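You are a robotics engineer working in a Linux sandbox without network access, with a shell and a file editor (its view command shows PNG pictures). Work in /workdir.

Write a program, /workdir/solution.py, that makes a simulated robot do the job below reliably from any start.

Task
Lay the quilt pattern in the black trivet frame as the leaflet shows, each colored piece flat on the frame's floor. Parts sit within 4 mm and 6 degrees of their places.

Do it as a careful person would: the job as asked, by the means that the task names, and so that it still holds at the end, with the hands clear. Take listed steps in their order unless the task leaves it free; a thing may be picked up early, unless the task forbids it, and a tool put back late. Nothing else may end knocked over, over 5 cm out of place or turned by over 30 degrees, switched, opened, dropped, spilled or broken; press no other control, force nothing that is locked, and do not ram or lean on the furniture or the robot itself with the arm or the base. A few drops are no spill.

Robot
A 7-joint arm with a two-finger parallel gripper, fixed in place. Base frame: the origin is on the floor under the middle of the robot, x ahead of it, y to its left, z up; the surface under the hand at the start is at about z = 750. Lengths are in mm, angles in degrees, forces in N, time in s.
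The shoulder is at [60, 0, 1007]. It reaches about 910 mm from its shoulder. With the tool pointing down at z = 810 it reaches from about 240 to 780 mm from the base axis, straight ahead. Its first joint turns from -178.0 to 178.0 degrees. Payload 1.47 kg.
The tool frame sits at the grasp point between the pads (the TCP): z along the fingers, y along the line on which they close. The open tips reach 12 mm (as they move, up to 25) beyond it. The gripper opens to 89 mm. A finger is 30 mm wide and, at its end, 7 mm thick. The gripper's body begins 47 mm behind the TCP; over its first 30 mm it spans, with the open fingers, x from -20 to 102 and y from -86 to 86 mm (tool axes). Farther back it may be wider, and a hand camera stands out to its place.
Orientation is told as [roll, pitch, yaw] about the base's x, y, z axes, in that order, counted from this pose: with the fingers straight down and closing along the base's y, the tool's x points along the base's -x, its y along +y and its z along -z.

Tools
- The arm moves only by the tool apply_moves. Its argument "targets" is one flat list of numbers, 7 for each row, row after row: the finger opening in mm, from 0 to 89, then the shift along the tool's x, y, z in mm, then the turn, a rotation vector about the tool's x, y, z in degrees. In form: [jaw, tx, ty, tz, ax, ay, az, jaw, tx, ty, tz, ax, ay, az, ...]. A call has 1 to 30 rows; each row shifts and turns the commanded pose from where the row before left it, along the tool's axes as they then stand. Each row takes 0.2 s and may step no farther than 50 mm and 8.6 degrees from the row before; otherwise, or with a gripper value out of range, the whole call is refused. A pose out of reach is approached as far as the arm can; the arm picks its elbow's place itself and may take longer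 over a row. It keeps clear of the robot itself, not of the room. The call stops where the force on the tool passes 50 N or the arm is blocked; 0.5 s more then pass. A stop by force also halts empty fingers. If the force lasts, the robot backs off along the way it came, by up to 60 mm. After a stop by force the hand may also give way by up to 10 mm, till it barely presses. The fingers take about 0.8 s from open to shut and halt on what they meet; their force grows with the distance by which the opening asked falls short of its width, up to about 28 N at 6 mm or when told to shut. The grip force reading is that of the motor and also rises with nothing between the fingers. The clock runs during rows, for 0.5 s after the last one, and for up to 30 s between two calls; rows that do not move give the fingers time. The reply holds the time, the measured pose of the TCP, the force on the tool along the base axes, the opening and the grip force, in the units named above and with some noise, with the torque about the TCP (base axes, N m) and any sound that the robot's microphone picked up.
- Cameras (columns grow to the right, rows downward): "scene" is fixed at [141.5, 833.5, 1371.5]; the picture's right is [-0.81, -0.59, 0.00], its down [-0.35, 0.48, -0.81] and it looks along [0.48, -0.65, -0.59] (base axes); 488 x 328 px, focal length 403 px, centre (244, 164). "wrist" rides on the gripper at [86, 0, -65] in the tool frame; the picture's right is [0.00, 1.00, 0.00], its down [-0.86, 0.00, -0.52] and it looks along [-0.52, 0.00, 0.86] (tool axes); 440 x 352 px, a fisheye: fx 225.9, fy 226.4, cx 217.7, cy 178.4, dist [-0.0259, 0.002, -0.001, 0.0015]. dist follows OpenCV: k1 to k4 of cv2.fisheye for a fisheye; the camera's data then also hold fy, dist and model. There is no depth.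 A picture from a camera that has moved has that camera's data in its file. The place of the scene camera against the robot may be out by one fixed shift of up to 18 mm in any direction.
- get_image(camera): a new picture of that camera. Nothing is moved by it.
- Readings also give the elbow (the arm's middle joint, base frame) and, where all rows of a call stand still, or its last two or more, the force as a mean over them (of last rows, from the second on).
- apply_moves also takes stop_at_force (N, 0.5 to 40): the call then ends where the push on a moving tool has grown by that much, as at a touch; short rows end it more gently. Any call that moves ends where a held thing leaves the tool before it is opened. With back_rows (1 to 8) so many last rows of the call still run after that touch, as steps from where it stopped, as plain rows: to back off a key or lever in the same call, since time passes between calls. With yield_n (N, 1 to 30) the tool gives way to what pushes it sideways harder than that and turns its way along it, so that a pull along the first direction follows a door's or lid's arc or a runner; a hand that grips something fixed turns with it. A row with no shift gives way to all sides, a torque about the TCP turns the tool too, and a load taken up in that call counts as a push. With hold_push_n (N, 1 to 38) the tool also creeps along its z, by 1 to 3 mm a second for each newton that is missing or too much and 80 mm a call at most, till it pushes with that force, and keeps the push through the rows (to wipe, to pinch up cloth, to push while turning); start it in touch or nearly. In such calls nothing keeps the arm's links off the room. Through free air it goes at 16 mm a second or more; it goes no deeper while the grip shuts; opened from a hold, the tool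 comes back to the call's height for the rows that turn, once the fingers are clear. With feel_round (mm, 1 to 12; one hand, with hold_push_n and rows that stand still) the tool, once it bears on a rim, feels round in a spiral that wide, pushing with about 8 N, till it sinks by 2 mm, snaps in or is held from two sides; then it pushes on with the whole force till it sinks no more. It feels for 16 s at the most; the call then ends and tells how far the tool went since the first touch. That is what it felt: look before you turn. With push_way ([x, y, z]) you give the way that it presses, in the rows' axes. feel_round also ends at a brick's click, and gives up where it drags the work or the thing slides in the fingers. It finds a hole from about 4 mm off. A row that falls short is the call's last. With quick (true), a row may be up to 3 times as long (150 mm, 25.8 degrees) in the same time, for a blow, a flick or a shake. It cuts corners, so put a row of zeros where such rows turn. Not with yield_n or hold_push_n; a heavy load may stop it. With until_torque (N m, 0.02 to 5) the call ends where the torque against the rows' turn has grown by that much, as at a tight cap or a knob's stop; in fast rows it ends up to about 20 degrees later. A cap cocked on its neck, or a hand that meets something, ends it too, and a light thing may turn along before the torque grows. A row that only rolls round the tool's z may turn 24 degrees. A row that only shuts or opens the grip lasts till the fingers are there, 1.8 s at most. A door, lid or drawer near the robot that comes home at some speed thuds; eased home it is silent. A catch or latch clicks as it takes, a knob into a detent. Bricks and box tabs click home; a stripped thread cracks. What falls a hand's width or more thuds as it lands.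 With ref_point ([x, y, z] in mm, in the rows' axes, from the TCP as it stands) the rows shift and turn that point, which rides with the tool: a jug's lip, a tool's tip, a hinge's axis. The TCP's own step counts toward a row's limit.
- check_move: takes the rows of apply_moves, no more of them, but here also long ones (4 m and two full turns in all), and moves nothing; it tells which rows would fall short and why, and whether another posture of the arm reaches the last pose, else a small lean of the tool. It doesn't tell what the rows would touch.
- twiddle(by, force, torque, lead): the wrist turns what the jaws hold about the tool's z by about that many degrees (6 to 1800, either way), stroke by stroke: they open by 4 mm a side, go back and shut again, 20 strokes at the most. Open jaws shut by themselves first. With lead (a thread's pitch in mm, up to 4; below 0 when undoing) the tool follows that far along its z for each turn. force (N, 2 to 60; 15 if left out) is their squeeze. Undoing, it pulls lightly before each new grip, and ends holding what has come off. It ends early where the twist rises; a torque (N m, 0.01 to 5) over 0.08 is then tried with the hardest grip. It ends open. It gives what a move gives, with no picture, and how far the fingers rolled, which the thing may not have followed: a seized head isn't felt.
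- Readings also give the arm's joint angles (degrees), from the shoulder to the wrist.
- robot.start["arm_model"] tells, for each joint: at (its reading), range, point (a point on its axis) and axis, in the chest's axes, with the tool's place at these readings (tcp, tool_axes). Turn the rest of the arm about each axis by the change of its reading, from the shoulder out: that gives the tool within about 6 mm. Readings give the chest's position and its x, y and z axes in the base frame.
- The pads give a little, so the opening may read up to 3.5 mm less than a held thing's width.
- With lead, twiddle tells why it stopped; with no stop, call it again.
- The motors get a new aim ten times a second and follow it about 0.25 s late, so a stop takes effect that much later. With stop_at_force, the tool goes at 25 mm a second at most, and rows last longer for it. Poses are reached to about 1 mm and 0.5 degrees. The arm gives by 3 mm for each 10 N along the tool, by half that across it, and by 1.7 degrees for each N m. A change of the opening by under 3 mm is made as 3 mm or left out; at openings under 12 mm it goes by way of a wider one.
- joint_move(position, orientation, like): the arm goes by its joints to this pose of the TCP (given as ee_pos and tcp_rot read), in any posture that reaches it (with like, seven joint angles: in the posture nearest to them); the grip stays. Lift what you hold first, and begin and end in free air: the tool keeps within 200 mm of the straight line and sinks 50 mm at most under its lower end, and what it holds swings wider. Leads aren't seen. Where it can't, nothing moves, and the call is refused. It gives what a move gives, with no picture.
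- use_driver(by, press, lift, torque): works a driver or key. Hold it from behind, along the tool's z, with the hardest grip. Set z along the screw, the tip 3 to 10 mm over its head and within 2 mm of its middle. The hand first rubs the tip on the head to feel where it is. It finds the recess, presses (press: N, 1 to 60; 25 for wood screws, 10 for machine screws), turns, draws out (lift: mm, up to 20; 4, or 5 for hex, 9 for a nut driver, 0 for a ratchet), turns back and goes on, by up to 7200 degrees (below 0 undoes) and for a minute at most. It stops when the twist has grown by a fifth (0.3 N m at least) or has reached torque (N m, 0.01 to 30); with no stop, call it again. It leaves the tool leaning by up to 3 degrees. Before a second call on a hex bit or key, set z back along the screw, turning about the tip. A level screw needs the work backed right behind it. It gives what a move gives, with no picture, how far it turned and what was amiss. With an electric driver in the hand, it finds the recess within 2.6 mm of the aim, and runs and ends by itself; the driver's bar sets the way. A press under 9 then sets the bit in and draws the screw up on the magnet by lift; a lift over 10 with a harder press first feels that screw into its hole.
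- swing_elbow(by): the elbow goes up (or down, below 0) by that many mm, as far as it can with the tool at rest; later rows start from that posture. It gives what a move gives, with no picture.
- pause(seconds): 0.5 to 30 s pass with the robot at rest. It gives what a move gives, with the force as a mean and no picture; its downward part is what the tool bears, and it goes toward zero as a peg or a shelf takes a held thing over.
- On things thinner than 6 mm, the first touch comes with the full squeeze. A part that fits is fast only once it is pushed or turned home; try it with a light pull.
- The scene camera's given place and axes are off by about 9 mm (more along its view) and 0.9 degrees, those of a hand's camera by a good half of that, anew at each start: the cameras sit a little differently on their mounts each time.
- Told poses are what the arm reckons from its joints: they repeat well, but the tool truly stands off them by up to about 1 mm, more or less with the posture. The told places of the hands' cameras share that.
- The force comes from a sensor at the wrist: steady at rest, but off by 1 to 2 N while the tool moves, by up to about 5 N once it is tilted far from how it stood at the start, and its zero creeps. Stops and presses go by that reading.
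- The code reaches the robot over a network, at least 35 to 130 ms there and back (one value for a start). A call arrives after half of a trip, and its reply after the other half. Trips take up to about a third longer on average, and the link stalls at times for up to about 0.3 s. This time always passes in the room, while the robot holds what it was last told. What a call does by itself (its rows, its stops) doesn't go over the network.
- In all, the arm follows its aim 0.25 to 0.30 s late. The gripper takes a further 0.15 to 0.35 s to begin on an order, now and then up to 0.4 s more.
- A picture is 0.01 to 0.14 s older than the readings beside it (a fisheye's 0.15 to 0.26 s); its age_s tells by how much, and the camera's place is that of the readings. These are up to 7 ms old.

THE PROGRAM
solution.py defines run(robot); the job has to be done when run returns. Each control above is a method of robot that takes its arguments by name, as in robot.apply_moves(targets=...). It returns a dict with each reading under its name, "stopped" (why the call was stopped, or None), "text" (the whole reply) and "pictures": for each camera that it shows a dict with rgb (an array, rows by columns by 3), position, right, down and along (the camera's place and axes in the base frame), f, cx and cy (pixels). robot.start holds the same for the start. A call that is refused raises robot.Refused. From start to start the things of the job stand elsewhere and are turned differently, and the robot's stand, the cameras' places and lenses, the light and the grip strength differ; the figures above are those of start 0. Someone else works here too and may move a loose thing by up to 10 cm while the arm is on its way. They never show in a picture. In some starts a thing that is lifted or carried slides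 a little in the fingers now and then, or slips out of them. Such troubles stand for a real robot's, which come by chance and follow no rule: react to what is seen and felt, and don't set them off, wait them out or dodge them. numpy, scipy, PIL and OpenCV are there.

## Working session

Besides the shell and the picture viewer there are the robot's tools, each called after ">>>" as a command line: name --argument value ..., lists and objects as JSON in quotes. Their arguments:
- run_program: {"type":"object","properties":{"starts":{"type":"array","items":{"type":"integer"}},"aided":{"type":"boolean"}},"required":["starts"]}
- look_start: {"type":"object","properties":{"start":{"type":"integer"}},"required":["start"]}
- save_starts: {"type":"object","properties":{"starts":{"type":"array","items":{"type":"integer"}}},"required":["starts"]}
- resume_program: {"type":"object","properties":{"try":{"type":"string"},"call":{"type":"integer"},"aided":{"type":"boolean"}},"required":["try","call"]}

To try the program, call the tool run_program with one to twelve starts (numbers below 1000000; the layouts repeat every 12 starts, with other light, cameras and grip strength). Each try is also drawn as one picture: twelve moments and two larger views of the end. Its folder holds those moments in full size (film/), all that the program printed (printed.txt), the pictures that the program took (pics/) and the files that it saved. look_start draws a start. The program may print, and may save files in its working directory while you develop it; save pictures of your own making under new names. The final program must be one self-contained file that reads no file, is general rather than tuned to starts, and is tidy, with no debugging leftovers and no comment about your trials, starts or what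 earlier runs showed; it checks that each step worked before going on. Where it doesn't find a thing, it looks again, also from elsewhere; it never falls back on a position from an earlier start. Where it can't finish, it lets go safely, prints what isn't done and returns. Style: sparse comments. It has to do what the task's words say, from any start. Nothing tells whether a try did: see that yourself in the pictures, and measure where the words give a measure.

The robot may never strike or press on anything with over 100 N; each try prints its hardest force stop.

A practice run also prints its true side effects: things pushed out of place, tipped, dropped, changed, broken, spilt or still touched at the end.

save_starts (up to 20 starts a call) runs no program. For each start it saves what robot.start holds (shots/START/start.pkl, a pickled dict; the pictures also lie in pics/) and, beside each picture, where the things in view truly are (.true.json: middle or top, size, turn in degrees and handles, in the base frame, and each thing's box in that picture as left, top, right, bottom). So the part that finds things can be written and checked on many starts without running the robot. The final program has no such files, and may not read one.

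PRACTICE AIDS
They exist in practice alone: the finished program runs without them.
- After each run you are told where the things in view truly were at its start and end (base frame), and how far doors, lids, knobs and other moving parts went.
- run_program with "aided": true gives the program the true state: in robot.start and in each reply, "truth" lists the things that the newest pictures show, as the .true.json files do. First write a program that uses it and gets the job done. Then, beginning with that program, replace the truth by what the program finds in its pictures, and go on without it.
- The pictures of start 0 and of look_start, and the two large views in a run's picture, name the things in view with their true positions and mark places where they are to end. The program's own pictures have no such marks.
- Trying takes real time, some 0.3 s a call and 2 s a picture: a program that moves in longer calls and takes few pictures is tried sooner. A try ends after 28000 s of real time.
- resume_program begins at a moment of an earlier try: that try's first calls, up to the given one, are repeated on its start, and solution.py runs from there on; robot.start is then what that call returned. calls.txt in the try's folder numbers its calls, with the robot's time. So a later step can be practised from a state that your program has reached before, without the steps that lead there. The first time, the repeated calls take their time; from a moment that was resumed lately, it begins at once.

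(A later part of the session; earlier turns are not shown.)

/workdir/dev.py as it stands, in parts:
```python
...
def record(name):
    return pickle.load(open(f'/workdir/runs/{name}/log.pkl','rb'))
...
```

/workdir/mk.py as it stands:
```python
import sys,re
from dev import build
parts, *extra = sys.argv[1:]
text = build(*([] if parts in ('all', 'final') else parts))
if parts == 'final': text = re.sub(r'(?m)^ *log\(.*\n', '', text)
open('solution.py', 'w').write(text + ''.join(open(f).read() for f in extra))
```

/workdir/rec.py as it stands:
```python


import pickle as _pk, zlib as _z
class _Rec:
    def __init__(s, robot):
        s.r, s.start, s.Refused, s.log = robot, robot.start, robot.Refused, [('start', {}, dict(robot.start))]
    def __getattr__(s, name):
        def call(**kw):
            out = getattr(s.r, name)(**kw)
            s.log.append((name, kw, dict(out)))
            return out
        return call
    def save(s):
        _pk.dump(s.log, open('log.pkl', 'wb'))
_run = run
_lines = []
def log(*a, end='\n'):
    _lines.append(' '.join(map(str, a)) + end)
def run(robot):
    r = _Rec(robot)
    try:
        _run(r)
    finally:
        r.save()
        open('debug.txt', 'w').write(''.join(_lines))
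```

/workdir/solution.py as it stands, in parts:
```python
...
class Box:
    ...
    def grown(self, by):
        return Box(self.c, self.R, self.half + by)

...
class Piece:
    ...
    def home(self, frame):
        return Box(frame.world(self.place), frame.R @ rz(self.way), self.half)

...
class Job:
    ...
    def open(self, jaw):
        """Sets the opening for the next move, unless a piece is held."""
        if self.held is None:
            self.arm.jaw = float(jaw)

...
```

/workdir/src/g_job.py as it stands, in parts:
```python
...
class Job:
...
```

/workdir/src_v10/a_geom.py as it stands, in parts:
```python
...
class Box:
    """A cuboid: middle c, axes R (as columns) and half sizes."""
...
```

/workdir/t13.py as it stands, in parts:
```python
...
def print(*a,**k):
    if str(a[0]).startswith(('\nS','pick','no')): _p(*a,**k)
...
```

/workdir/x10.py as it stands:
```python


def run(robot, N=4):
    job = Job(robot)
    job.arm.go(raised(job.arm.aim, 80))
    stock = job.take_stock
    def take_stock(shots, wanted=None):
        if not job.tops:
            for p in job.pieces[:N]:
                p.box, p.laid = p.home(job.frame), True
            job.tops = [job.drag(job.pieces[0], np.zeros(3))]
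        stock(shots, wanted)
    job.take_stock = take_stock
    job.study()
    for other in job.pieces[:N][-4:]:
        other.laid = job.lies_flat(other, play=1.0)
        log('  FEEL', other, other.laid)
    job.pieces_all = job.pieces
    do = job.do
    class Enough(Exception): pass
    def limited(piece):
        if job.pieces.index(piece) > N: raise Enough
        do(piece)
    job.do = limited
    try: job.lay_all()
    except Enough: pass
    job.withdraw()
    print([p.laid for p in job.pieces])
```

```bash
cd /workdir && python3 - <<'E'
s=open('x10.py').read()
s=s.replace("    job.take_stock = take_stock\n","""    job.take_stock = take_stock
    plain = fit_frame
    def with_logs(frame, shots, laid=(), others=(), calibrate=False, **kw):
        if not calibrate:
            return plain(frame, shots, laid, others, **kw)
        return plain(frame, shots, (), [p.home(frame).grown(1.5) for p in job.pieces[:N]], True, **kw)[0], 1.0
    globals()['fit_frame'] = with_logs
""")
open('x10.py','w').write(s)
E
python3 mk.py all x10.py rec.py && python3 -c "import ast;ast.parse(open('solution.py').read())"
```

```text
(no output)
```

>>> resume_program --try "041_start117" --call 272

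```text
start 117: the program ran to its end; ended at 774 s after 326 calls; force stops 0; side effects: none; picture: runs/049_start117/film.png
truly, at the start (base frame, mm): trivet frame middle [622.0, 83.0, 756.0], turned -170.0 degrees; square inlay block middle [708.0, -238.0, 764.0], turned -164.0 degrees; short inlay log middle [517.0, 235.0, 763.0], turned -53.0 degrees; long inlay log middle [655.0, -142.0, 764.0], turned -19.0 degrees; short inlay log middle [545.0, 332.0, 764.0], turned -25.0 degrees; long inlay log middle [617.0, 483.0, 761.0], turned 109.0 degrees; short inlay log middle [539.0, -178.0, 764.0], turned -103.0 degrees; long inlay log middle [648.0, 266.0, 764.0], turned -94.0 degrees; short inlay log middle [693.0, 283.0, 764.0], turned 91.0 degrees; long inlay log middle [699.0, -286.0, 764.0], turned 12.0 degrees; short inlay log middle [524.0, 380.0, 764.0], turned 6.0 degrees; long inlay log middle [655.0, 387.0, 764.0], turned -94.0 degrees; short inlay log middle [747.0, 283.0, 764.0], turned -94.0 degrees; long inlay log middle [761.0, -114.0, 764.0], turned 97.0 degrees; short inlay log middle [601.0, 300.0, 764.0], turned -94.0 degrees; long inlay log middle [567.0, -349.0, 762.0], turned -166.0 degrees
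truly, at the end (base frame, mm): trivet frame middle [622.0, 83.0, 756.0], turned -170.0 degrees; square inlay block middle [708.0, -238.0, 764.0], turned -164.0 degrees; short inlay log middle [517.0, 235.0, 763.0], turned -53.0 degrees; long inlay log middle [655.0, -142.0, 764.0], turned -19.0 degrees; short inlay log middle [545.0, 332.0, 764.0], turned -25.0 degrees; long inlay log middle [617.0, 483.0, 761.0], turned 109.0 degrees; short inlay log middle [539.0, -178.0, 764.0], turned -103.0 degrees; long inlay log middle [648.0, 265.0, 764.0], turned -94.0 degrees; short inlay log middle [693.0, 283.0, 764.0], turned 91.0 degrees; long inlay log middle [699.0, -286.0, 764.0], turned 12.0 degrees; short inlay log middle [524.0, 380.0, 764.0], turned 6.0 degrees; long inlay log middle [655.0, 387.0, 764.0], turned -94.0 degrees; short inlay log middle [747.0, 283.0, 764.0], turned -94.0 degrees; long inlay log middle [674.0, 93.0, 762.0], turned 100.0 degrees; short inlay log middle [634.0, 16.0, 762.0], turned -170.0 degrees; long inlay log middle [556.0, 64.0, 762.0], turned 100.0 degrees
[True, True, True, True, True, False, False, False, False, False, False, False, False, False, False, False, False]
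```

```bash
cd /workdir && cut -c1-200 $(ls -d runs/*_start117 | tail -1)/debug.txt | grep -v "^   see.*True" | awk 'NR<2 || NR>14' | head -120
```

```text
calibrated 1.0 [ 3.07 -0.99  2.95  0.03 -0.29 -0.61] [622.3  82.2 750. ] -79.5
   see red 24 mm piece 1.55 (array([ 709. , -237.7,  764.3]), 106, 0) [1.55]
  press [-0.2 -0.2 -0.5] [-0.4 -0.1  3.9] way [0. 0. 0.] -> [-0.2 -0.2 -0.5] [-0.4 -0.1  3.9]
  FEEL purple 152 mm piece True
  press [-0.1  0.6 -0.5] [-0.8 -0.1  4.8] way [0. 0. 0.] -> [-0.1  0.6 -0.5] [-0.8 -0.1  4.8]
  FEEL purple 136 mm piece True
  press [0.6 0.1 5.5] [-0.3  0.3  3.7] way [0. 0. 0.] -> [0.6 0.1 5.5] [-0.3  0.3  3.7]
  press [2.  0.1 5.3] [-0.6 -0.2  8.4] way [0. 0. 0.] -> [2.  0.1 5.3] [-0.6 -0.2  8.4]
  FEEL orange 136 mm piece False
  press [ 0.8 -0.1 -0.5] [ 1.  -0.1  3.4] way [0. 0. 0.] -> [ 0.8 -0.1 -0.5] [ 1.  -0.1  3.4]
  FEEL orange 120 mm piece True
TAKE OUT orange 120 mm piece
  frame 0.75 [-1.  -0.2] -0.03   see orange 120 mm piece 1.57 (array([632.9,  15. , 762.3]), 10, 0) [1.57, 1.57, 1.5]
pick orange 120 mm piece true True True lean [-0.  0.  0.] 189 jaw 30 fill 1.00 0.00
  width 15.6 True 18.2 err [-0.2  0.4 -0.3] [0.0, 0.3, -0.2] held [ 0.1  0.  25.8]
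  set down False [418.  38. 782.] [ 0.8  0.9 -0. ] [0.0, 0.4, -0.1] [5.0, 1.2, 1.2, 151.8, -0.8, 26.6, 0.6]
  frame 0.73 [0.3 0.7] 0.11   see orange 136 mm piece 1.53 (array([555.7,  62.8, 765.1]), 99, 32) [1.53, 1.45, 1.1]
  push 2.4 of -0.1 [-0.5 -0.6 -0.6] [0.0, 0.5, 0.2] None
  press [0.2 0.3 0.6] [-0.6  0.2  4.7] way [-3.8 -0.7 -0. ] -> [1.3 0.9 0.7] [0.6 0.7 3.1]
  frame 0.86 [ 0.1 -0. ] -0.09  laid orange 136 mm piece False score 1.29 along 0.0 across 0.3 twist 0.5 open 0.9 top 4.5 t 550.1
  frame 0.84 [-0.1  0.2] 0.07   see orange 136 mm piece 1.53 (array([555.8,  63. , 765. ]), 100, 33) [1.53, 1.47, 1.19]
  press [0.6 0.5 0.4] [-1.   0.2  4.9] way [ 3. -0. -0.] -> [1. 1. 1.] [-0.9  1.5  5.5]
  frame 0.90 [-0.1  0.1] 0.0  laid orange 136 mm piece False score 1.25 along 0.0 across 1.3 twist 0.3 open 1.6 top 4.9 t 567.6
  frame 0.78 [0.2 0.3] -0.09   see orange 136 mm piece 1.50 (array([555.8,  63.1, 764.6]), -80, 29) [1.5, 1.5, 1.16]
pick orange 136 mm piece true False False lean [-1. 18.  0.] 93 jaw 30 fill 1.00 0.00
  width 16.4 True 16.0 err [-0.5  0.6  0.2] [0.3, 0.5, 0.0] held [ 0.7 -0.  24.6]
  LOST at [403. 170. 820.] 587.9
   see orange 136 mm piece 1.73 (array([418.4, 158.7, 756.3]), 18, 0) [1.73, -0.79]
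   see orange 136 mm piece 1.80 (array([418.7, 157.5, 756.3]), 18, 0) [1.8, 1.8, -0.79]
pick orange 136 mm piece true True True lean [ 0. -0.  0.] 174 jaw 30 fill 1.00 0.00
  width 15.6 True 17.7 err [ 0.2  0.3 -0.4] [0.2, 0.4, 0.2] held [-0.2  0.  22.2]
  held 0.86 1.00 [ 0.3 -0.8  0.4  0.1  0.  -0.3]
  frame 0.76 [-0.4 -0.8] -0.01  held 0.85 1.00 [ 0.2 -0.2  0.3  0.1 -0.1  0.2]
  frame 0.92 [0.1 0.3] 0.12  slid 1.1 4.3 [0.3 0.4 0.8] [-1.3 -1.9  4.6]
  push 19.1 of 18.3 [-0.5  0.2 -0.6] [2.2, 1.1, 1.7] None
  press [-0.1 -0.3 -0.4] [-0.5  0.2  5.3] way [-3.9 -0.7 -0. ] -> [ 0.9  0.6 -0.3] [2.5 0.5 3.8]
  frame 0.85 [0.5 0. ] -0.08  laid orange 136 mm piece True score 1.60 along 0.0 across 0.0 twist -0.0 open 0.1 top -0.4 t 644.8
   see orange 120 mm piece 1.49 (array([418.2,  37.1, 756.3]), 6, 0) [1.49, 1.49]
pick orange 120 mm piece true True True lean [-0. -0.  0.] 180 jaw 30 fill 0.99 0.00
  width 15.6 True 17.6 err [ 0.4 -0.4 -0.8] [0.2, 0.6, 0.2] held [-0.3 -0.  21.8]
  held 0.83 0.81 [ 0.5 -0.7  0.1  0.1 -0.1 -0.4]
  frame 0.86 [-0.5 -0.3] -0.03  held 0.85 0.78 [ 0.2 -0.2  0.3  0.  -0.1  0.1]
  frame 0.95 [-0.2 -1.3] 0.23  slid 1.4 3.0 [-0.2  0.5  0.1] [3.5 1.2 2.6]
  push 18.1 of 18.5 [-0.5  0.3  0.4] [-0.6, 2.4, 1.0] None
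  press [ 0.8 -0.3 -0.5] [1.6 0.2 3.7] way [ 0.7 -4.   0. ] -> [-0.1  2.8 -0.6] [-0.5  3.5  5.7]
  frame 0.81 [0.4 0.7] -0.29  laid orange 120 mm piece True score 1.63 along 0.0 across 0.1 twist 0.0 open 0.1 top -0.6 t 703.9
   see green 120 mm piece 1.57 (array([ 761.2, -115. ,  764.3]), 98, 0) [1.57, 1.56, -0.78]
pick green 120 mm piece true True True lean [-0. -0.  0.] 108 jaw 30 fill 0.99 0.00
  width 15.6 True 17.6 err [-0.5  0.3 -0.2] [0.1, 0.6, 0.3] held [ 0.5 -0.  22.3]
  held 0.86 1.00 [-0.4 -0.8 -0.1  0.1 -0.4 -0.4]
  frame 0.57 [0.4 0.4] 0.1  held 0.88 0.94 [ 0.1 -0.2  0.2  0.   0.1  0.1]
  frame 0.46 [-0.1 -0.3] -0.32  frame 0.80 [0.2 0.5] -0.04  held 0.89 0.94 [ 0.  -0.1  0.   0.  -0.   0.1]
  frame 0.56 [-0.6 -0.7] -0.19  slid 2.2 2.8 [ 0.7 -0.1  0.5] [-1.5  3.8  3.9]
  push 19.2 of 17.9 [-0.4  0.6 -0.6] [0.1, 0.5, 0.1] None
  press [-0.1 -0.  -0.5] [-1.3  0.1  4.2] way [3.9 0.7 0. ] -> [-1.1 -0.2 -0.3] [-2.6 -0.2  4.6]
  frame 0.67 [ 0.5 -0. ] 0.14  laid green 120 mm piece True score 1.59 along -0.0 across 0.1 twist -0.3 open 0.5 top -0.4 t 769.0
```

```bash
cd /workdir && cat > x11.py <<'E'


_slide = Job.slide_in
def slide_in(self, piece, attempt):
    if attempt == 0:
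        self.held = Box(self.held.c - Z * 3.5, self.held.R, self.held.half)
    return _slide(self, piece, attempt)
Job.slide_in = slide_in
E
python3 mk.py all x11.py rec.py; cat rep.py | head -30
```

```text
import sys,glob,re
for d in sorted(glob.glob(f'runs/{sys.argv[1]}_start*'),key=lambda d:int(d.split('start')[1])):
    try: T=open(d+'/debug.txt').read()
    except OSError: print(d,'no debug'); continue
    print('==',d,'laid',len(re.findall(r'laid .* True',T)),'picks',T.count('pick '),'sweeps?',end=' ')
    print(re.findall(r'calibrated (\d\.\d\d)',T), 'min frame', min(re.findall(r'frame (\d\.\d\d)',T),default=None))
    cur=''
    for l in T.split('\n'):
        l=re.sub(r'  frame \d\.\d\d \[[^\]]*\] \S+?(?=  |$|[a-zA-Z])','',l)
        m=re.match(r'pick (\w+ \d+)',l)
        if m: cur=m.group(1)
        if re.search(r'laid .* False|SHOVE|CAUGHT|LOST|NO PRESS|blocked|set down True|MISSED|STOP|REFUSED',l) or re.search(r'width (0\.0|[1-9]\.\d) ',l) or (len(sys.argv)>2 and re.search(sys.argv[2],l)): print('  ',cur,'|',l.strip()[:130])
```

>>> run_program --starts '[117,4]'

```text
start 117: the program ran to its end; ended at 2550 s after 1994 calls; force stops 0; side effects: none; picture: runs/050_start117/film.png
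truly, at the start (base frame, mm): trivet frame middle [622.0, 83.0, 756.0], turned -170.0 degrees; square inlay block middle [708.0, -238.0, 764.0], turned -164.0 degrees; short inlay log middle [517.0, 235.0, 763.0], turned -53.0 degrees; long inlay log middle [655.0, -142.0, 764.0], turned -19.0 degrees; short inlay log middle [545.0, 332.0, 764.0], turned -25.0 degrees; long inlay log middle [617.0, 483.0, 761.0], turned 109.0 degrees; short inlay log middle [539.0, -178.0, 764.0], turned -103.0 degrees; long inlay log middle [648.0, 266.0, 764.0], turned -94.0 degrees; short inlay log middle [693.0, 283.0, 764.0], turned 91.0 degrees; long inlay log middle [699.0, -286.0, 764.0], turned 12.0 degrees; short inlay log middle [524.0, 380.0, 764.0], turned 6.0 degrees; long inlay log middle [655.0, 387.0, 764.0], turned -94.0 degrees; short inlay log middle [747.0, 283.0, 764.0], turned -94.0 degrees; long inlay log middle [761.0, -114.0, 764.0], turned 97.0 degrees; short inlay log middle [601.0, 300.0, 764.0], turned -94.0 degrees; long inlay log middle [567.0, -349.0, 762.0], turned -166.0 degrees
truly, at the end (base frame, mm): trivet frame middle [622.0, 83.0, 756.0], turned -170.0 degrees; square inlay block middle [623.0, 83.0, 762.0], turned -80.0 degrees; short inlay log middle [626.0, 63.0, 762.0], turned -170.0 degrees; long inlay log middle [603.0, 71.0, 762.0], turned -80.0 degrees; short inlay log middle [610.0, 102.0, 762.0], turned 10.0 degrees; long inlay log middle [643.0, 86.0, 762.0], turned -80.0 degrees; short inlay log middle [628.0, 47.0, 762.0], turned 10.0 degrees; long inlay log middle [587.0, 69.0, 762.0], turned 100.0 degrees; short inlay log middle [607.0, 118.0, 762.0], turned 10.0 degrees; long inlay log middle [658.0, 90.0, 762.0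], turned -80.0 degrees; short inlay log middle [631.0, 31.0, 762.0], turned 10.0 degrees; long inlay log middle [572.0, 66.0, 762.0], turned 100.0 degrees; short inlay log middle [604.0, 133.0, 762.0], turned -170.0 degrees; long inlay log middle [673.0, 92.0, 762.0], turned -80.0 degrees; short inlay log middle [634.0, 16.0, 762.0], turned -170.0 degrees; long inlay log middle [556.0, 63.0, 762.0], turned 100.0 degrees
The quilt is laid.

start 4: the program ran to its end; ended at 2334 s after 1884 calls; force stops 0; side effects: none; picture: runs/050_start4/film.png
truly, at the start (base frame, mm): trivet frame middle [622.0, 114.0, 756.0], turned -83.0 degrees; square inlay block middle [517.0, -296.0, 764.0], turned -12.0 degrees; short inlay log middle [489.0, 271.0, 764.0], turned -82.0 degrees; long inlay log middle [465.0, -125.0, 762.0], turned 66.0 degrees; short inlay log middle [655.0, 528.0, 761.0], turned -57.0 degrees; long inlay log middle [693.0, 469.0, 763.0], turned 24.0 degrees; short inlay log middle [663.0, -280.0, 764.0], turned -41.0 degrees; long inlay log middle [648.0, 238.0, 758.0], turned -178.0 degrees; short inlay log middle [642.0, 338.0, 764.0], turned -77.0 degrees; long inlay log middle [711.0, -184.0, 764.0], turned -44.0 degrees; short inlay log middle [523.0, 538.0, 756.0], turned 33.0 degrees; long inlay log middle [565.0, 429.0, 764.0], turned -82.0 degrees; short inlay log middle [676.0, 346.0, 764.0], turned -82.0 degrees; long inlay log middle [650.0, -59.0, 764.0], turned 132.0 degrees; short inlay log middle [529.0, 333.0, 764.0], turned -82.0 degrees; long inlay log middle [583.0, -213.0, 764.0], turned -82.0 degrees
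truly, at the end (base frame, mm): trivet frame middle [622.0, 114.0, 756.0], turned -83.0 degrees; square inlay block middle [622.0, 115.0, 762.0], turned 97.0 degrees; short inlay log middle [625.0, 93.0, 762.0], turned -173.0 degrees; long inlay log middle [602.0, 104.0, 762.0], turned 97.0 degrees; short inlay log middle [611.0, 133.0, 762.0], turned -173.0 degrees; long inlay log middle [642.0, 117.0, 762.0], turned 97.0 degrees; short inlay log middle [626.0, 77.0, 762.0], turned 7.0 degrees; long inlay log middle [586.0, 101.0, 762.0], turned -83.0 degrees; short inlay log middle [609.0, 149.0, 762.0], turned -173.0 degrees; long inlay log middle [658.0, 118.0, 762.0], turned 97.0 degrees; short inlay log middle [627.0, 62.0, 762.0], turned -173.0 degrees; long inlay log middle [571.0, 99.0, 762.0], turned -83.0 degrees; short inlay log middle [607.0, 164.0, 762.0], turned -173.0 degrees; long inlay log middle [674.0, 120.0, 762.0], turned -83.0 degrees; short inlay log middle [630.0, 46.0, 762.0], turned -173.0 degrees; long inlay log middle [555.0, 98.0, 762.0], turned 97.0 degrees
The quilt is laid.
```

```bash
cd /workdir && python3 rep.py 050 'FEEL.*False|TAKE' | cut -c1-150; grep -h -o "slid.*" runs/050_start117/debug.txt | cut -c1-70 | head -32
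```

```text
== runs/050_start4 laid 17 picks 35 sweeps? ['0.87'] min frame 0.70
   purple 152 | CAUGHT lowering
   purple 136 | CAUGHT lowering
   orange 136 | CAUGHT lowering
   orange 120 | CAUGHT lowering
   green 120 | CAUGHT lowering
   green 104 | CAUGHT lowering
   cream 104 | CAUGHT lowering
   cream 88 | CAUGHT lowering
   blue 88 | CAUGHT lowering
   blue 72 | CAUGHT lowering
   pink 72 | set down True [427.  97. 779.] [ 0.4 -0.9 -0.8] [0.5, -0.2, 0.1] [-16.1, 21.3, 9.3, 131.9, 46.1, 61.3, -60.4]
   pink 72 | CAUGHT lowering
   pink 56 | CAUGHT lowering
   teal 56 | CAUGHT lowering
   teal 40 | CAUGHT lowering
== runs/050_start117 laid 17 picks 40 sweeps? ['0.78'] min frame 0.71
   purple 152 | CAUGHT lowering
   purple 152 | LOST at [554.  75. 832.] 175.3
   purple 152 | LOST at [643.  89. 836.] 196.2
   purple 136 | CAUGHT lowering
   orange 136 | CAUGHT lowering
   orange 120 | CAUGHT lowering
   green 120 | LOST at [ 761. -114.  824.] 625.5
   green 120 | CAUGHT lowering
   green 120 | CAUGHT lowering
   green 104 | CAUGHT lowering
   cream 104 | CAUGHT lowering
   cream 88 | CAUGHT lowering
   blue 88 | CAUGHT lowering
   blue 72 | CAUGHT lowering
   pink 72 | CAUGHT lowering
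   pink 56 | CAUGHT lowering
   teal 56 | CAUGHT lowering
   teal 40 | CAUGHT lowering
slid 2.2 2.9 [0.5 0.5 3.8] [-0.6  1.8  1.2]
slid 1.5 2.5 [ 0.3 -0.7  0.7] [-0.3 -1.9  3.6]
slid 1.5 2.4 [ 1.3 -0.1  4. ] [-0.8  0.   0.5]
slid 1.5 2.7 [ 0.9 -0.3  0.6] [0.5 0.2 0.3]
slid 2.1 3.5 [0.4 0.4 4.5] [ 1.5 -2.7  0.1]
slid 1.4 2.9 [0.6 0.6 0.9] [0.2 2.6 0. ]
slid 0.7 2.7 [-0.2 -0.   3.6] [2.  0.4 0.2]
slid 2.1 3.6 [ 0.8 -0.   0.5] [-0.8  0.2  0.4]
slid 2.4 2.2 [0.8 1.2 4.3] [0.3 3.3 1.7]
slid 1.4 3.1 [0.1 0.1 3.1] [ 0.  -1.8  1.1]
slid 2.2 2.8 [ 1.1 -0.6  1.3] [-0.1  2.1  0.8]
slid 2.2 2.9 [ 0.9 -0.6  3.7] [-0.4  0.4  0.4]
slid 2.0 3.9 [1.  0.2 0.3] [2.6 1.6 4.2]
slid 1.5 2.4 [0.7 0.3 4.4] [ 0.2 -0.8  1. ]
slid 2.3 2.5 [ 1.2 -0.3  0.7] [-0.4  2.1  1. ]
slid 1.5 2.5 [-0.1  0.1  5. ] [1.5 0.6 1.1]
slid 2.1 3.6 [ 1.1 -0.8  0.4] [0.  0.9 0.6]
slid 3.0 3.0 [1.7 0.6 4.3] [0.4 2.3 0.5]
slid 0.8 2.2 [ 0.5 -0.1  0.7] [-1.   0.1  4.5]
slid 2.2 3.0 [ 1.4 -0.2  4. ] [-0.2  0.5  0.4]
slid 2.1 3.6 [0.8 0.4 0.6] [2.4 0.6 4.5]
slid 2.3 2.6 [1.1 0.1 4.3] [ 0.9 -0.9  0.6]
slid 3.1 2.7 [ 1.8 -0.6  0.9] [0.6 2.8 0.2]
slid 3.0 3.0 [1.6 0.4 3.8] [2.3 1.  0.3]
slid 1.5 2.7 [ 1.4 -0.4 -0.1] [-1.1  0.6  3.7]
slid 3.6 3.9 [ 2.5 -0.2  4.6] [0.7 2.4 0.2]
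slid 1.4 2.9 [ 0.8 -0.4  0.3] [ 1.  -1.2  0. ]
slid 0.7 2.5 [-0.   0.3  3.3] [0.  0.4 0.6]
slid 3.8 2.9 [ 2.5  0.1 -0. ] [2.1 0.7 3.1]
```

```bash
cd /workdir && awk '/pick green 120/{f=1} /pick green 104/{f=0} f' runs/050_start117/debug.txt | cut -c1-190; cat > t36.py <<'E'
from dev import *
import sys
L=record(sys.argv[1]); a,b=map(float,sys.argv[2:4])
for i,(n,kw,r) in enumerate(L):
    if 'ee_pos' in r and a<=r['clock']<=b:
        print(i,r['clock'],len(kw.get('targets',[]))//7,kw.get('stop_at_force',''),r['ee_pos'],r['tcp_rot'],r['contact_force'],r['moment'],r['gripper_width'],r['grip_force'],'STOP' if r.get('stopped') else '')
E
```

```text
pick green 120 mm piece true True True lean [-0. -0.  0.] 107 jaw 30 fill 1.00 0.00
  width 15.6 True 17.1 err [0.1 0.4 0.5] [0.1, 0.7, 1.9] held [ 0.4  0.  23.1]
  LOST at [ 761. -114.  824.] 625.5
   see green 120 mm piece 1.78 (array([ 768.6, -113.8,  764.6]), 89, 10) [1.78, -0.79]
   see green 120 mm piece 1.84 (array([ 770.1, -114.2,  764.4]), 89, 0) [1.84, 1.84, -0.78]
pick green 120 mm piece true False False lean [-15.  -2.   0.] 279 jaw 23 fill 1.00 0.00
  width 15.6 True 17.6 err [0.  0.3 0.3] [0.3, 0.4, 0.2] held [11.2 -0.  23. ]
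  set down False [415. -19. 781.] [0.8 0.2 2.2] [0.6, 0.7, 0.0] [-7.4, 8.8, 4.5, 138.6, -1.1, 47.6, 1.0]
   see green 120 mm piece 1.66 (array([421. , -18.5, 756.4]), -3, 0) [1.66, 1.66]
pick green 120 mm piece true True True lean [-0. -0.  0.] 180 jaw 30 fill 1.00 0.00
  width 15.6 True 17.5 err [ 0.4 -0.2  0.4] [0.3, 0.4, 0.3] held [-0.4 -0.  23. ]
  held 0.87 1.00 [-0.  -0.2  0.4  0.  -0.2 -0.1]
  frame 0.90 [0.6 0.3] 0.1  held 0.87 0.95 [ 0.1  0.   0.4  0.   0.2 -0. ]
  frame 0.91 [ 0.1 -0.1] -0.41  slid 2.4 2.2 [0.8 1.2 4.3] [0.3 3.3 1.7]
  CAUGHT lowering
  set down False [416.  57. 775.] [ 1.4 -0.5  4.2] [0.1, 0.8, 0.2] [-0.5, 2.2, 9.2, 151.1, -0.5, 27.0, 0.5]
   see green 120 mm piece 1.64 (array([416. ,  56. , 756.4]), 9, 0) [1.63, 1.64]
pick green 120 mm piece true True True lean [-0. -0.  0.] 180 jaw 30 fill 1.00 0.00
  width 15.6 True 17.6 err [ 0.4 -0.   0.5] [0.3, 0.6, 0.4] held [-0.5 -0.  23.1]
  held 0.80 1.00 [ 0.2 -0.2  0.6 -0.  -0.2 -0.1]
  frame 0.89 [-0.1  0.5] 0.37  held 0.84 0.94 [ 0.3  0.   0.4 -0.   0.1 -0. ]
  frame 0.85 [-0.1 -0.1] -0.21  slid 1.4 3.1 [0.1 0.1 3.1] [ 0.  -1.8  1.1]
  CAUGHT lowering
  set down False [416.  56. 778.] [-0.5  1.9  3.4] [0.2, 0.5, 0.3] [0.3, 1.4, 8.9, 151.5, 0.4, 27.3, 0.0]
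   see green 120 mm piece 1.61 (array([414.4,  58.2, 756.4]), 9, 0) [1.61, 1.61]
pick green 120 mm piece true True True lean [-0. -0.  0.] 179 jaw 30 fill 1.00 0.00
  width 15.6 True 17.6 err [-0.  -0.1 -0.1] [0.2, 0.3, 0.4] held [-0.  -0.  22.5]
  held 0.83 1.00 [ 0.  -0.1  0.5  0.  -0.2 -0.2]
  frame 0.89 [-0.1 -0.2] 0.11  held 0.88 0.95 [ 0.6 -0.  -0.8 -0.  -0.   0. ]
  frame 0.92 [-0.1 -0.1] -0.07  slid 2.2 2.8 [ 1.1 -0.6  1.3] [-0.1  2.1  0.8]
  push 18.7 of 17.8 [ 0.  -0.2  0.1] [-0.2, 0.5, 0.1] None
  press [ 0.2 -0.2 -0.5] [-1.2  0.5  4.2] way [3.9 0.7 0. ] -> [-0.8 -0.3 -0.6] [-3.   0.   5.7]
  frame 0.92 [ 0.1 -0.2] -0.05  laid green 120 mm piece True score 1.54 along -0.0 across -0.1 twist -0.3 open 0.2 top -0.6 t 798.7
  press [ 0.2  0.4 -0.6] [-1.1  0.7  3.9] way [0. 0. 0.] -> [ 0.2  0.4 -0.6] [-1.1  0.7  3.9]
  FEEL purple 152 mm piece True
  press [ 0.6  0.4 -0.7] [1.1 0.4 3.8] way [0. 0. 0.] -> [ 0.6  0.4 -0.7] [1.1 0.4 3.8]
  FEEL purple 136 mm piece True
  press [ 0.8 -0.6 -0.4] [1.2 0.3 4.3] way [0. 0. 0.] -> [ 0.8 -0.6 -0.4] [1.2 0.3 4.3]
  FEEL orange 136 mm piece True
  press [-0.5  0.1 -0.4] [-0.8  0.5  4.7] way [0. 0. 0.] -> [-0.5  0.1 -0.4] [-0.8  0.5  4.7]
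  FEEL orange 120 mm piece True
   see green 104 mm piece 1.80 (array([747.4, 282.5, 765. ]), 86, 3) [1.79, 1.8]
```

```bash
cd /workdir && python3 t36.py 050_start117 660 785 | cut -c1-170 | awk '{print}' | sed -n 1,110p
```

```text
516 660.9 5  [392.3, 24.2, 835.6] [-0.1, -0.4, 176.9] [0.2, 0.5, 0.4] [-0.08, 0.03, 0.0] 30.0 0.1 
518 662.4 4  [387.9, -59.5, 835.8] [-0.2, 0.0, 176.8] [0.2, 0.6, 0.2] [-0.12, 0.03, -0.02] 30.0 0.1 
520 664.3 4  [420.2, -18.4, 814.9] [-0.2, 0.0, 176.9] [0.1, 0.6, 0.1] [-0.1, 0.01, -0.01] 30.0 0.0 
522 665.4 2  [420.7, -18.6, 796.6] [-0.2, 0.1, 176.9] [0.5, 0.8, 0.2] [-0.15, 0.06, 0.01] 30.0 0.1 
523 667.0 5 5 [420.3, -18.5, 779.0] [-0.2, 0.0, 176.9] [0.4, 0.7, 0.2] [-0.13, 0.05, -0.01] 30.0 0.0 
524 667.9 1 5 [420.4, -18.5, 779.3] [-0.2, 0.0, 176.9] [0.4, 0.6, 0.4] [-0.11, 0.05, 0.0] 30.0 0.0 
525 668.7 1 5 [421.4, -18.7, 779.4] [0.3, -0.1, 176.9] [0.3, 0.4, 0.4] [-0.08, 0.05, -0.02] 30.0 0.1 
526 669.9 1  [421.5, -18.7, 779.4] [0.3, -0.1, 176.9] [0.3, 0.7, 0.2] [-0.12, 0.06, -0.01] 18.0 0.1 
527 671.1 1  [421.4, -18.7, 779.4] [0.3, -0.1, 176.9] [0.3, 0.4, 0.3] [-0.07, 0.08, -0.02] 15.6 17.5 
528 672.3 2  [421.3, -18.6, 787.0] [0.3, 0.0, 176.9] [0.5, 0.8, 0.0] [-0.13, 0.06, -0.01] 15.6 17.3 
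529 673.5 3  [421.4, -19.0, 824.6] [0.3, 0.0, 176.9] [0.1, 0.7, 0.0] [-0.11, 0.02, -0.01] 15.6 17.7 
530 676.8 13  [672.3, 91.0, 840.1] [0.0, -0.5, 100.8] [0.2, 0.6, -0.1] [-0.11, 0.04, -0.01] 15.6 17.6 
532 678.2 3  [673.7, 90.9, 809.4] [0.0, -0.5, 100.8] [0.3, 0.5, -0.3] [-0.09, 0.04, -0.01] 15.6 17.7 
534 679.8 4  [655.6, 88.7, 802.6] [0.0, -4.2, 100.5] [0.3, 0.4, 0.0] [-0.07, 0.04, -0.01] 15.6 17.0 
535 680.7 1  [655.4, 88.6, 802.1] [0.0, -4.1, 100.5] [0.5, 0.4, 0.0] [-0.07, 0.07, -0.01] 15.6 18.3 
536 681.5 1  [656.8, 89.2, 800.9] [0.2, -3.7, 100.4] [0.4, 0.6, 0.0] [-0.1, 0.06, 0.0] 15.6 18.0 
537 682.3 1  [656.5, 89.0, 801.9] [0.0, -3.9, 100.2] [0.7, 0.7, -0.4] [-0.11, 0.1, -0.01] 15.6 17.4 
538 683.5 3 4 [656.0, 88.8, 794.9] [0.1, -3.9, 100.2] [0.8, 0.7, 0.0] [-0.11, 0.1, 0.01] 15.6 17.8 
539 684.5 2 12 [656.1, 85.7, 794.9] [0.1, -3.9, 100.2] [0.5, 1.1, 0.1] [-0.12, 0.08, 0.01] 15.6 17.7 
540 685.3 1 12 [656.7, 85.5, 795.3] [0.0, -3.9, 100.3] [0.6, 2.4, 0.7] [-0.11, 0.07, 0.04] 15.6 18.1 
541 686.1 1 12 [656.5, 85.2, 795.5] [0.0, -3.9, 100.3] [0.5, 2.9, 0.9] [-0.1, 0.03, 0.05] 15.6 17.5 
542 687.4 3 12 [655.8, 87.1, 789.8] [0.1, -0.2, 100.5] [-0.7, 4.2, 0.9] [-0.04, 0.04, -0.03] 15.6 17.6 
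543 689.0 5 5 [655.3, 87.2, 785.4] [0.0, -0.1, 100.6] [0.3, 3.3, 1.7] [-0.08, 0.04, 0.0] 15.6 17.5 STOP
544 689.8 1  [655.5, 87.3, 785.3] [0.1, 0.0, 100.4] [-1.3, 3.2, 1.7] [-0.18, 0.03, -0.04] 15.6 16.8 
545 691.5 5  [656.0, 87.1, 815.3] [0.0, -0.1, 100.5] [0.6, 0.7, 0.1] [-0.11, 0.08, 0.0] 15.6 17.4 
546 694.7 13  [417.2, 55.9, 815.3] [-0.1, -0.3, -171.2] [0.4, 0.6, 0.0] [-0.08, 0.04, -0.01] 15.6 16.9 
547 695.9 3  [416.6, 55.7, 789.5] [-0.1, -0.3, -171.3] [0.4, 0.8, 0.2] [-0.13, 0.06, 0.0] 15.6 18.1 
548 698.0 11 3 [417.3, 56.0, 779.3] [-0.1, -0.3, -171.3] [0.1, 0.8, 0.2] [-0.13, 0.02, -0.01] 15.6 17.4 STOP
549 698.8 1  [416.8, 55.9, 780.4] [-0.1, -0.3, -171.3] [0.4, 0.6, 0.1] [-0.09, 0.06, -0.02] 15.6 17.1 
550 700.2 2  [416.8, 55.9, 780.4] [-0.1, -0.3, -171.3] [0.2, 0.6, 0.3] [-0.1, 0.04, -0.02] 24.8 0.0 
551 701.6 4  [416.4, 55.9, 798.0] [-0.1, -0.4, -171.3] [0.2, 0.7, 0.0] [-0.11, 0.06, -0.01] 24.8 0.1 
552 702.8 3  [417.0, 56.1, 843.3] [-0.1, -0.3, -171.3] [0.3, 0.5, 0.0] [-0.09, 0.05, -0.01] 24.8 0.1 
553 704.3 4  [379.5, 92.7, 835.0] [0.0, 0.2, -171.4] [0.5, 0.6, 0.1] [-0.09, 0.07, -0.01] 30.0 0.1 
555 705.8 4  [391.8, 9.3, 834.9] [0.0, 0.1, -171.4] [0.1, 0.7, 0.1] [-0.11, 0.01, -0.01] 30.0 0.2 
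557 707.7 4  [415.4, 56.1, 814.6] [0.0, 0.2, -171.3] [0.4, 0.5, 0.2] [-0.07, 0.05, -0.01] 30.0 0.1 
559 708.8 2  [415.5, 56.3, 795.9] [0.0, 0.1, -171.4] [0.3, 0.9, 0.4] [-0.13, 0.03, 0.0] 30.0 0.1 
560 710.4 5 5 [415.3, 56.2, 779.3] [0.0, 0.1, -171.4] [0.1, 0.6, 0.3] [-0.11, 0.02, 0.0] 30.0 0.0 
561 711.3 1 5 [416.5, 55.8, 779.4] [0.0, 0.2, -171.4] [0.3, 0.8, 0.3] [-0.13, 0.05, -0.01] 30.0 0.1 
562 712.1 1 5 [415.6, 56.3, 778.2] [-0.2, -0.3, -171.4] [0.2, 0.5, 0.6] [-0.09, 0.04, 0.0] 30.0 0.1 
563 712.9 1 5 [416.4, 56.0, 779.5] [0.0, 0.2, -171.3] [0.1, 0.4, 0.3] [-0.07, 0.01, 0.0] 30.0 0.1 
564 714.1 1  [416.4, 56.0, 779.5] [0.0, 0.2, -171.3] [0.1, 0.6, 0.3] [-0.1, 0.02, 0.0] 18.0 0.1 
565 715.1 1  [416.4, 56.0, 779.5] [0.0, 0.2, -171.3] [0.3, 0.6, 0.4] [-0.09, 0.04, 0.01] 15.6 17.6 
566 716.1 2  [416.1, 55.8, 786.8] [0.0, 0.2, -171.3] [0.3, 0.5, 0.0] [-0.08, 0.04, -0.01] 15.6 17.3 
567 717.4 3  [415.9, 55.9, 824.6] [0.0, 0.2, -171.3] [0.2, 0.7, 0.3] [-0.11, 0.04, -0.01] 15.6 17.3 
568 721.0 15  [672.9, 91.9, 840.5] [-0.2, 0.0, 100.5] [0.2, 0.5, 0.1] [-0.08, 0.03, -0.01] 15.6 17.3 
570 722.4 3  [673.1, 92.3, 808.2] [-0.1, 0.0, 100.5] [0.3, 0.9, 0.1] [-0.14, 0.04, -0.02] 15.6 17.4 
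572 724.1 4  [655.4, 88.5, 805.1] [0.1, 3.8, 100.7] [0.1, 1.1, 0.0] [-0.16, 0.02, 0.0] 15.6 17.6 
573 724.9 1  [655.9, 88.3, 805.4] [0.1, 3.9, 100.7] [0.2, 0.7, -0.2] [-0.11, 0.04, -0.01] 15.6 17.2 
574 726.1 3 4 [655.4, 88.3, 797.7] [0.1, 3.9, 100.6] [0.1, 0.5, 0.0] [-0.08, 0.02, -0.01] 15.6 17.1 
575 726.9 1 4 [656.7, 88.5, 797.6] [0.1, 3.9, 100.7] [0.4, 0.6, 0.0] [-0.11, 0.07, -0.01] 15.6 17.3 
576 727.7 1 4 [656.5, 88.6, 797.5] [0.1, 3.9, 100.7] [0.4, 0.4, 0.0] [-0.07, 0.08, -0.01] 15.6 18.0 
577 728.8 2 12 [655.5, 91.2, 798.7] [0.1, 4.0, 100.6] [0.5, -1.4, 0.4] [-0.12, 0.04, -0.01] 15.6 17.4 
578 729.6 1 12 [655.4, 91.1, 797.9] [-0.3, 3.8, 100.4] [1.0, -2.3, 1.2] [-0.08, 0.04, -0.01] 15.6 17.6 
579 730.8 3 12 [656.0, 89.2, 793.5] [-0.3, 0.3, 100.5] [0.0, -2.6, 0.9] [-0.19, 0.0, 0.05] 15.6 17.9 
580 732.5 5 5 [655.9, 89.1, 787.6] [-0.3, 0.3, 100.5] [0.0, -1.8, 1.1] [-0.12, 0.04, 0.04] 15.6 17.4 STOP
581 733.4 1  [655.9, 89.1, 787.6] [-0.4, 0.3, 100.5] [0.3, -0.8, 0.5] [-0.11, 0.0, -0.01] 15.6 17.7 
582 735.0 5  [655.5, 89.0, 817.9] [0.0, 0.0, 100.4] [-0.2, 0.5, -0.4] [-0.08, -0.02, 0.0] 15.6 17.5 
583 738.2 13  [414.4, 57.8, 818.7] [-0.4, -0.3, -171.2] [0.5, 0.4, 0.1] [-0.07, 0.07, 0.0] 15.6 17.8 
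584 739.5 3  [414.7, 58.1, 792.5] [-0.4, -0.2, -171.2] [0.3, 0.4, 0.0] [-0.07, 0.04, 0.0] 15.6 17.8 
585 741.5 11 3 [415.0, 58.3, 781.9] [-0.4, -0.2, -171.2] [0.2, 0.5, 0.3] [-0.08, 0.05, 0.0] 15.6 18.1 STOP
586 742.3 1  [414.8, 58.3, 782.8] [-0.4, -0.2, -171.2] [0.1, 0.5, 0.1] [-0.09, 0.02, -0.01] 15.6 17.5 
587 743.7 2  [414.9, 58.3, 782.8] [-0.4, -0.2, -171.2] [0.3, 0.6, 0.2] [-0.1, 0.05, -0.01] 24.8 0.0 
588 745.0 3  [415.2, 58.1, 801.4] [-0.4, -0.2, -171.2] [0.1, 0.3, 0.2] [-0.05, 0.03, 0.0] 24.8 0.1 
589 746.2 3  [415.2, 58.2, 845.8] [-0.4, -0.2, -171.3] [-0.1, 0.3, 0.0] [-0.05, -0.02, 0.0] 24.8 0.0 
590 747.6 4  [391.3, 12.3, 834.5] [-0.2, 0.3, -171.2] [0.0, 0.7, -0.3] [-0.12, -0.01, 0.0] 30.0 0.0 
592 749.1 4  [378.3, 95.3, 834.7] [0.0, 0.3, -171.2] [0.2, 0.6, 0.4] [-0.09, 0.04, -0.01] 30.0 0.0 
594 751.0 4  [414.1, 57.5, 814.9] [0.0, 0.3, -171.3] [0.0, 0.4, 0.1] [-0.07, 0.0, -0.02] 30.0 0.1 
596 752.2 2  [414.1, 57.9, 795.9] [0.0, 0.2, -171.3] [0.2, 0.6, 0.2] [-0.08, 0.02, 0.0] 30.0 0.0 
597 753.8 5 5 [414.4, 58.1, 778.9] [0.0, 0.2, -171.2] [0.2, 0.4, 0.1] [-0.05, 0.03, -0.01] 30.0 0.1 
598 755.0 1  [414.4, 58.1, 778.9] [0.0, 0.2, -171.2] [0.0, 0.5, 0.0] [-0.07, -0.01, -0.01] 18.0 0.1 
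599 756.0 1  [414.4, 58.1, 778.9] [0.0, 0.2, -171.2] [0.2, 0.3, 0.4] [-0.05, 0.0, -0.01] 15.6 17.6 
600 757.0 2  [414.5, 58.0, 786.9] [0.0, 0.2, -171.2] [0.2, 0.4, -0.1] [-0.07, 0.04, -0.01] 15.6 17.7 
601 758.3 3  [414.2, 57.6, 825.5] [0.0, 0.3, -171.2] [0.1, 0.5, 0.1] [-0.08, 0.04, -0.01] 15.6 17.3 
602 761.9 15  [673.0, 92.7, 840.2] [-0.2, 0.2, 100.7] [0.2, 0.7, 0.1] [-0.11, 0.03, -0.01] 15.6 17.9 
604 763.4 3  [673.6, 92.6, 809.0] [-0.3, -0.1, 100.8] [0.3, 0.6, 0.3] [-0.09, 0.05, -0.01] 15.6 16.9 
606 765.2 4  [655.3, 90.5, 806.3] [0.0, -4.1, 100.7] [0.4, 0.5, 0.1] [-0.08, 0.06, 0.0] 15.6 17.5 
607 766.4 3 4 [655.7, 90.4, 799.5] [0.0, -4.0, 100.7] [0.2, 0.7, 0.2] [-0.11, 0.03, 0.01] 15.6 17.1 
608 767.2 1 4 [655.3, 89.3, 798.0] [0.0, -4.0, 100.7] [0.2, 0.5, 0.2] [-0.09, 0.02, 0.01] 15.6 17.1 
609 768.0 1 4 [655.4, 90.6, 798.9] [-0.4, -3.8, 100.8] [0.0, 0.7, 0.1] [-0.09, -0.01, -0.01] 15.6 17.2 
610 768.8 1 4 [656.7, 89.6, 798.6] [0.2, -3.5, 100.2] [0.3, 0.5, -0.1] [-0.08, 0.04, 0.0] 15.6 17.7 
611 769.9 2 12 [657.0, 86.2, 798.6] [0.2, -3.6, 100.2] [0.2, 1.0, 0.1] [-0.09, 0.02, 0.01] 15.6 17.4 
612 770.7 1 12 [656.7, 85.9, 798.8] [0.2, -3.6, 100.3] [0.4, 2.0, 0.6] [-0.07, 0.06, 0.03] 15.6 17.1 
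613 771.5 1 12 [657.1, 85.6, 799.1] [0.2, -3.6, 100.2] [-0.5, 3.2, 0.9] [-0.1, 0.05, 0.0] 15.6 17.3 
614 772.7 3 12 [656.0, 87.7, 794.4] [0.0, -0.1, 100.5] [0.0, 3.8, 0.8] [-0.02, 0.0, 0.03] 15.6 17.6 
615 774.7 5 5 [656.5, 88.3, 786.6] [0.0, 0.0, 100.4] [-0.1, 2.1, 0.8] [-0.1, 0.02, 0.01] 15.6 17.3 STOP
616 775.5 1  [656.2, 88.1, 786.7] [0.0, -0.1, 100.5] [0.5, 3.0, 0.7] [-0.05, 0.01, 0.06] 15.6 17.7 
617 777.2 2  [656.3, 87.3, 786.2] [0.1, 0.0, 100.4] [0.4, 0.6, 0.0] [-0.08, 0.08, 0.0] 20.8 0.1 
618 778.5 3  [657.0, 87.0, 805.0] [0.0, 0.0, 100.3] [0.4, 0.6, 0.2] [-0.09, 0.07, -0.01] 20.8 0.1 
619 780.3 6  [637.2, 83.1, 797.7] [0.0, 0.0, 100.3] [0.4, 0.4, 0.2] [-0.06, 0.06, -0.01] 0.0 22.2 
620 781.1 1  [637.5, 84.3, 798.8] [0.0, 0.0, 100.4] [0.2, 0.5, -0.1] [-0.09, 0.03, 0.0] 0.0 22.7 
621 782.5 4 4 [637.5, 83.9, 787.9] [0.1, 0.0, 100.3] [0.4, 0.7, 0.2] [-0.12, 0.07, -0.01] 0.0 23.1 
622 784.7 8 6 [659.9, 87.8, 788.3] [0.1, 0.0, 100.3] [-0.2, 0.5, 0.1] [-0.1, 0.03, -0.01] 0.0 22.5 
```

```bash
cd /workdir && rm -rf src_v11 && cp -r src src_v11 && python3 mk.py final && python3 lint.py; cp solution.py final_v11.py; wc -l final_v11.py; python3 mk.py all rec.py
```

```text
1626 lines; 0 over 120
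triple blanks [] log 0
1625 final_v11.py
```

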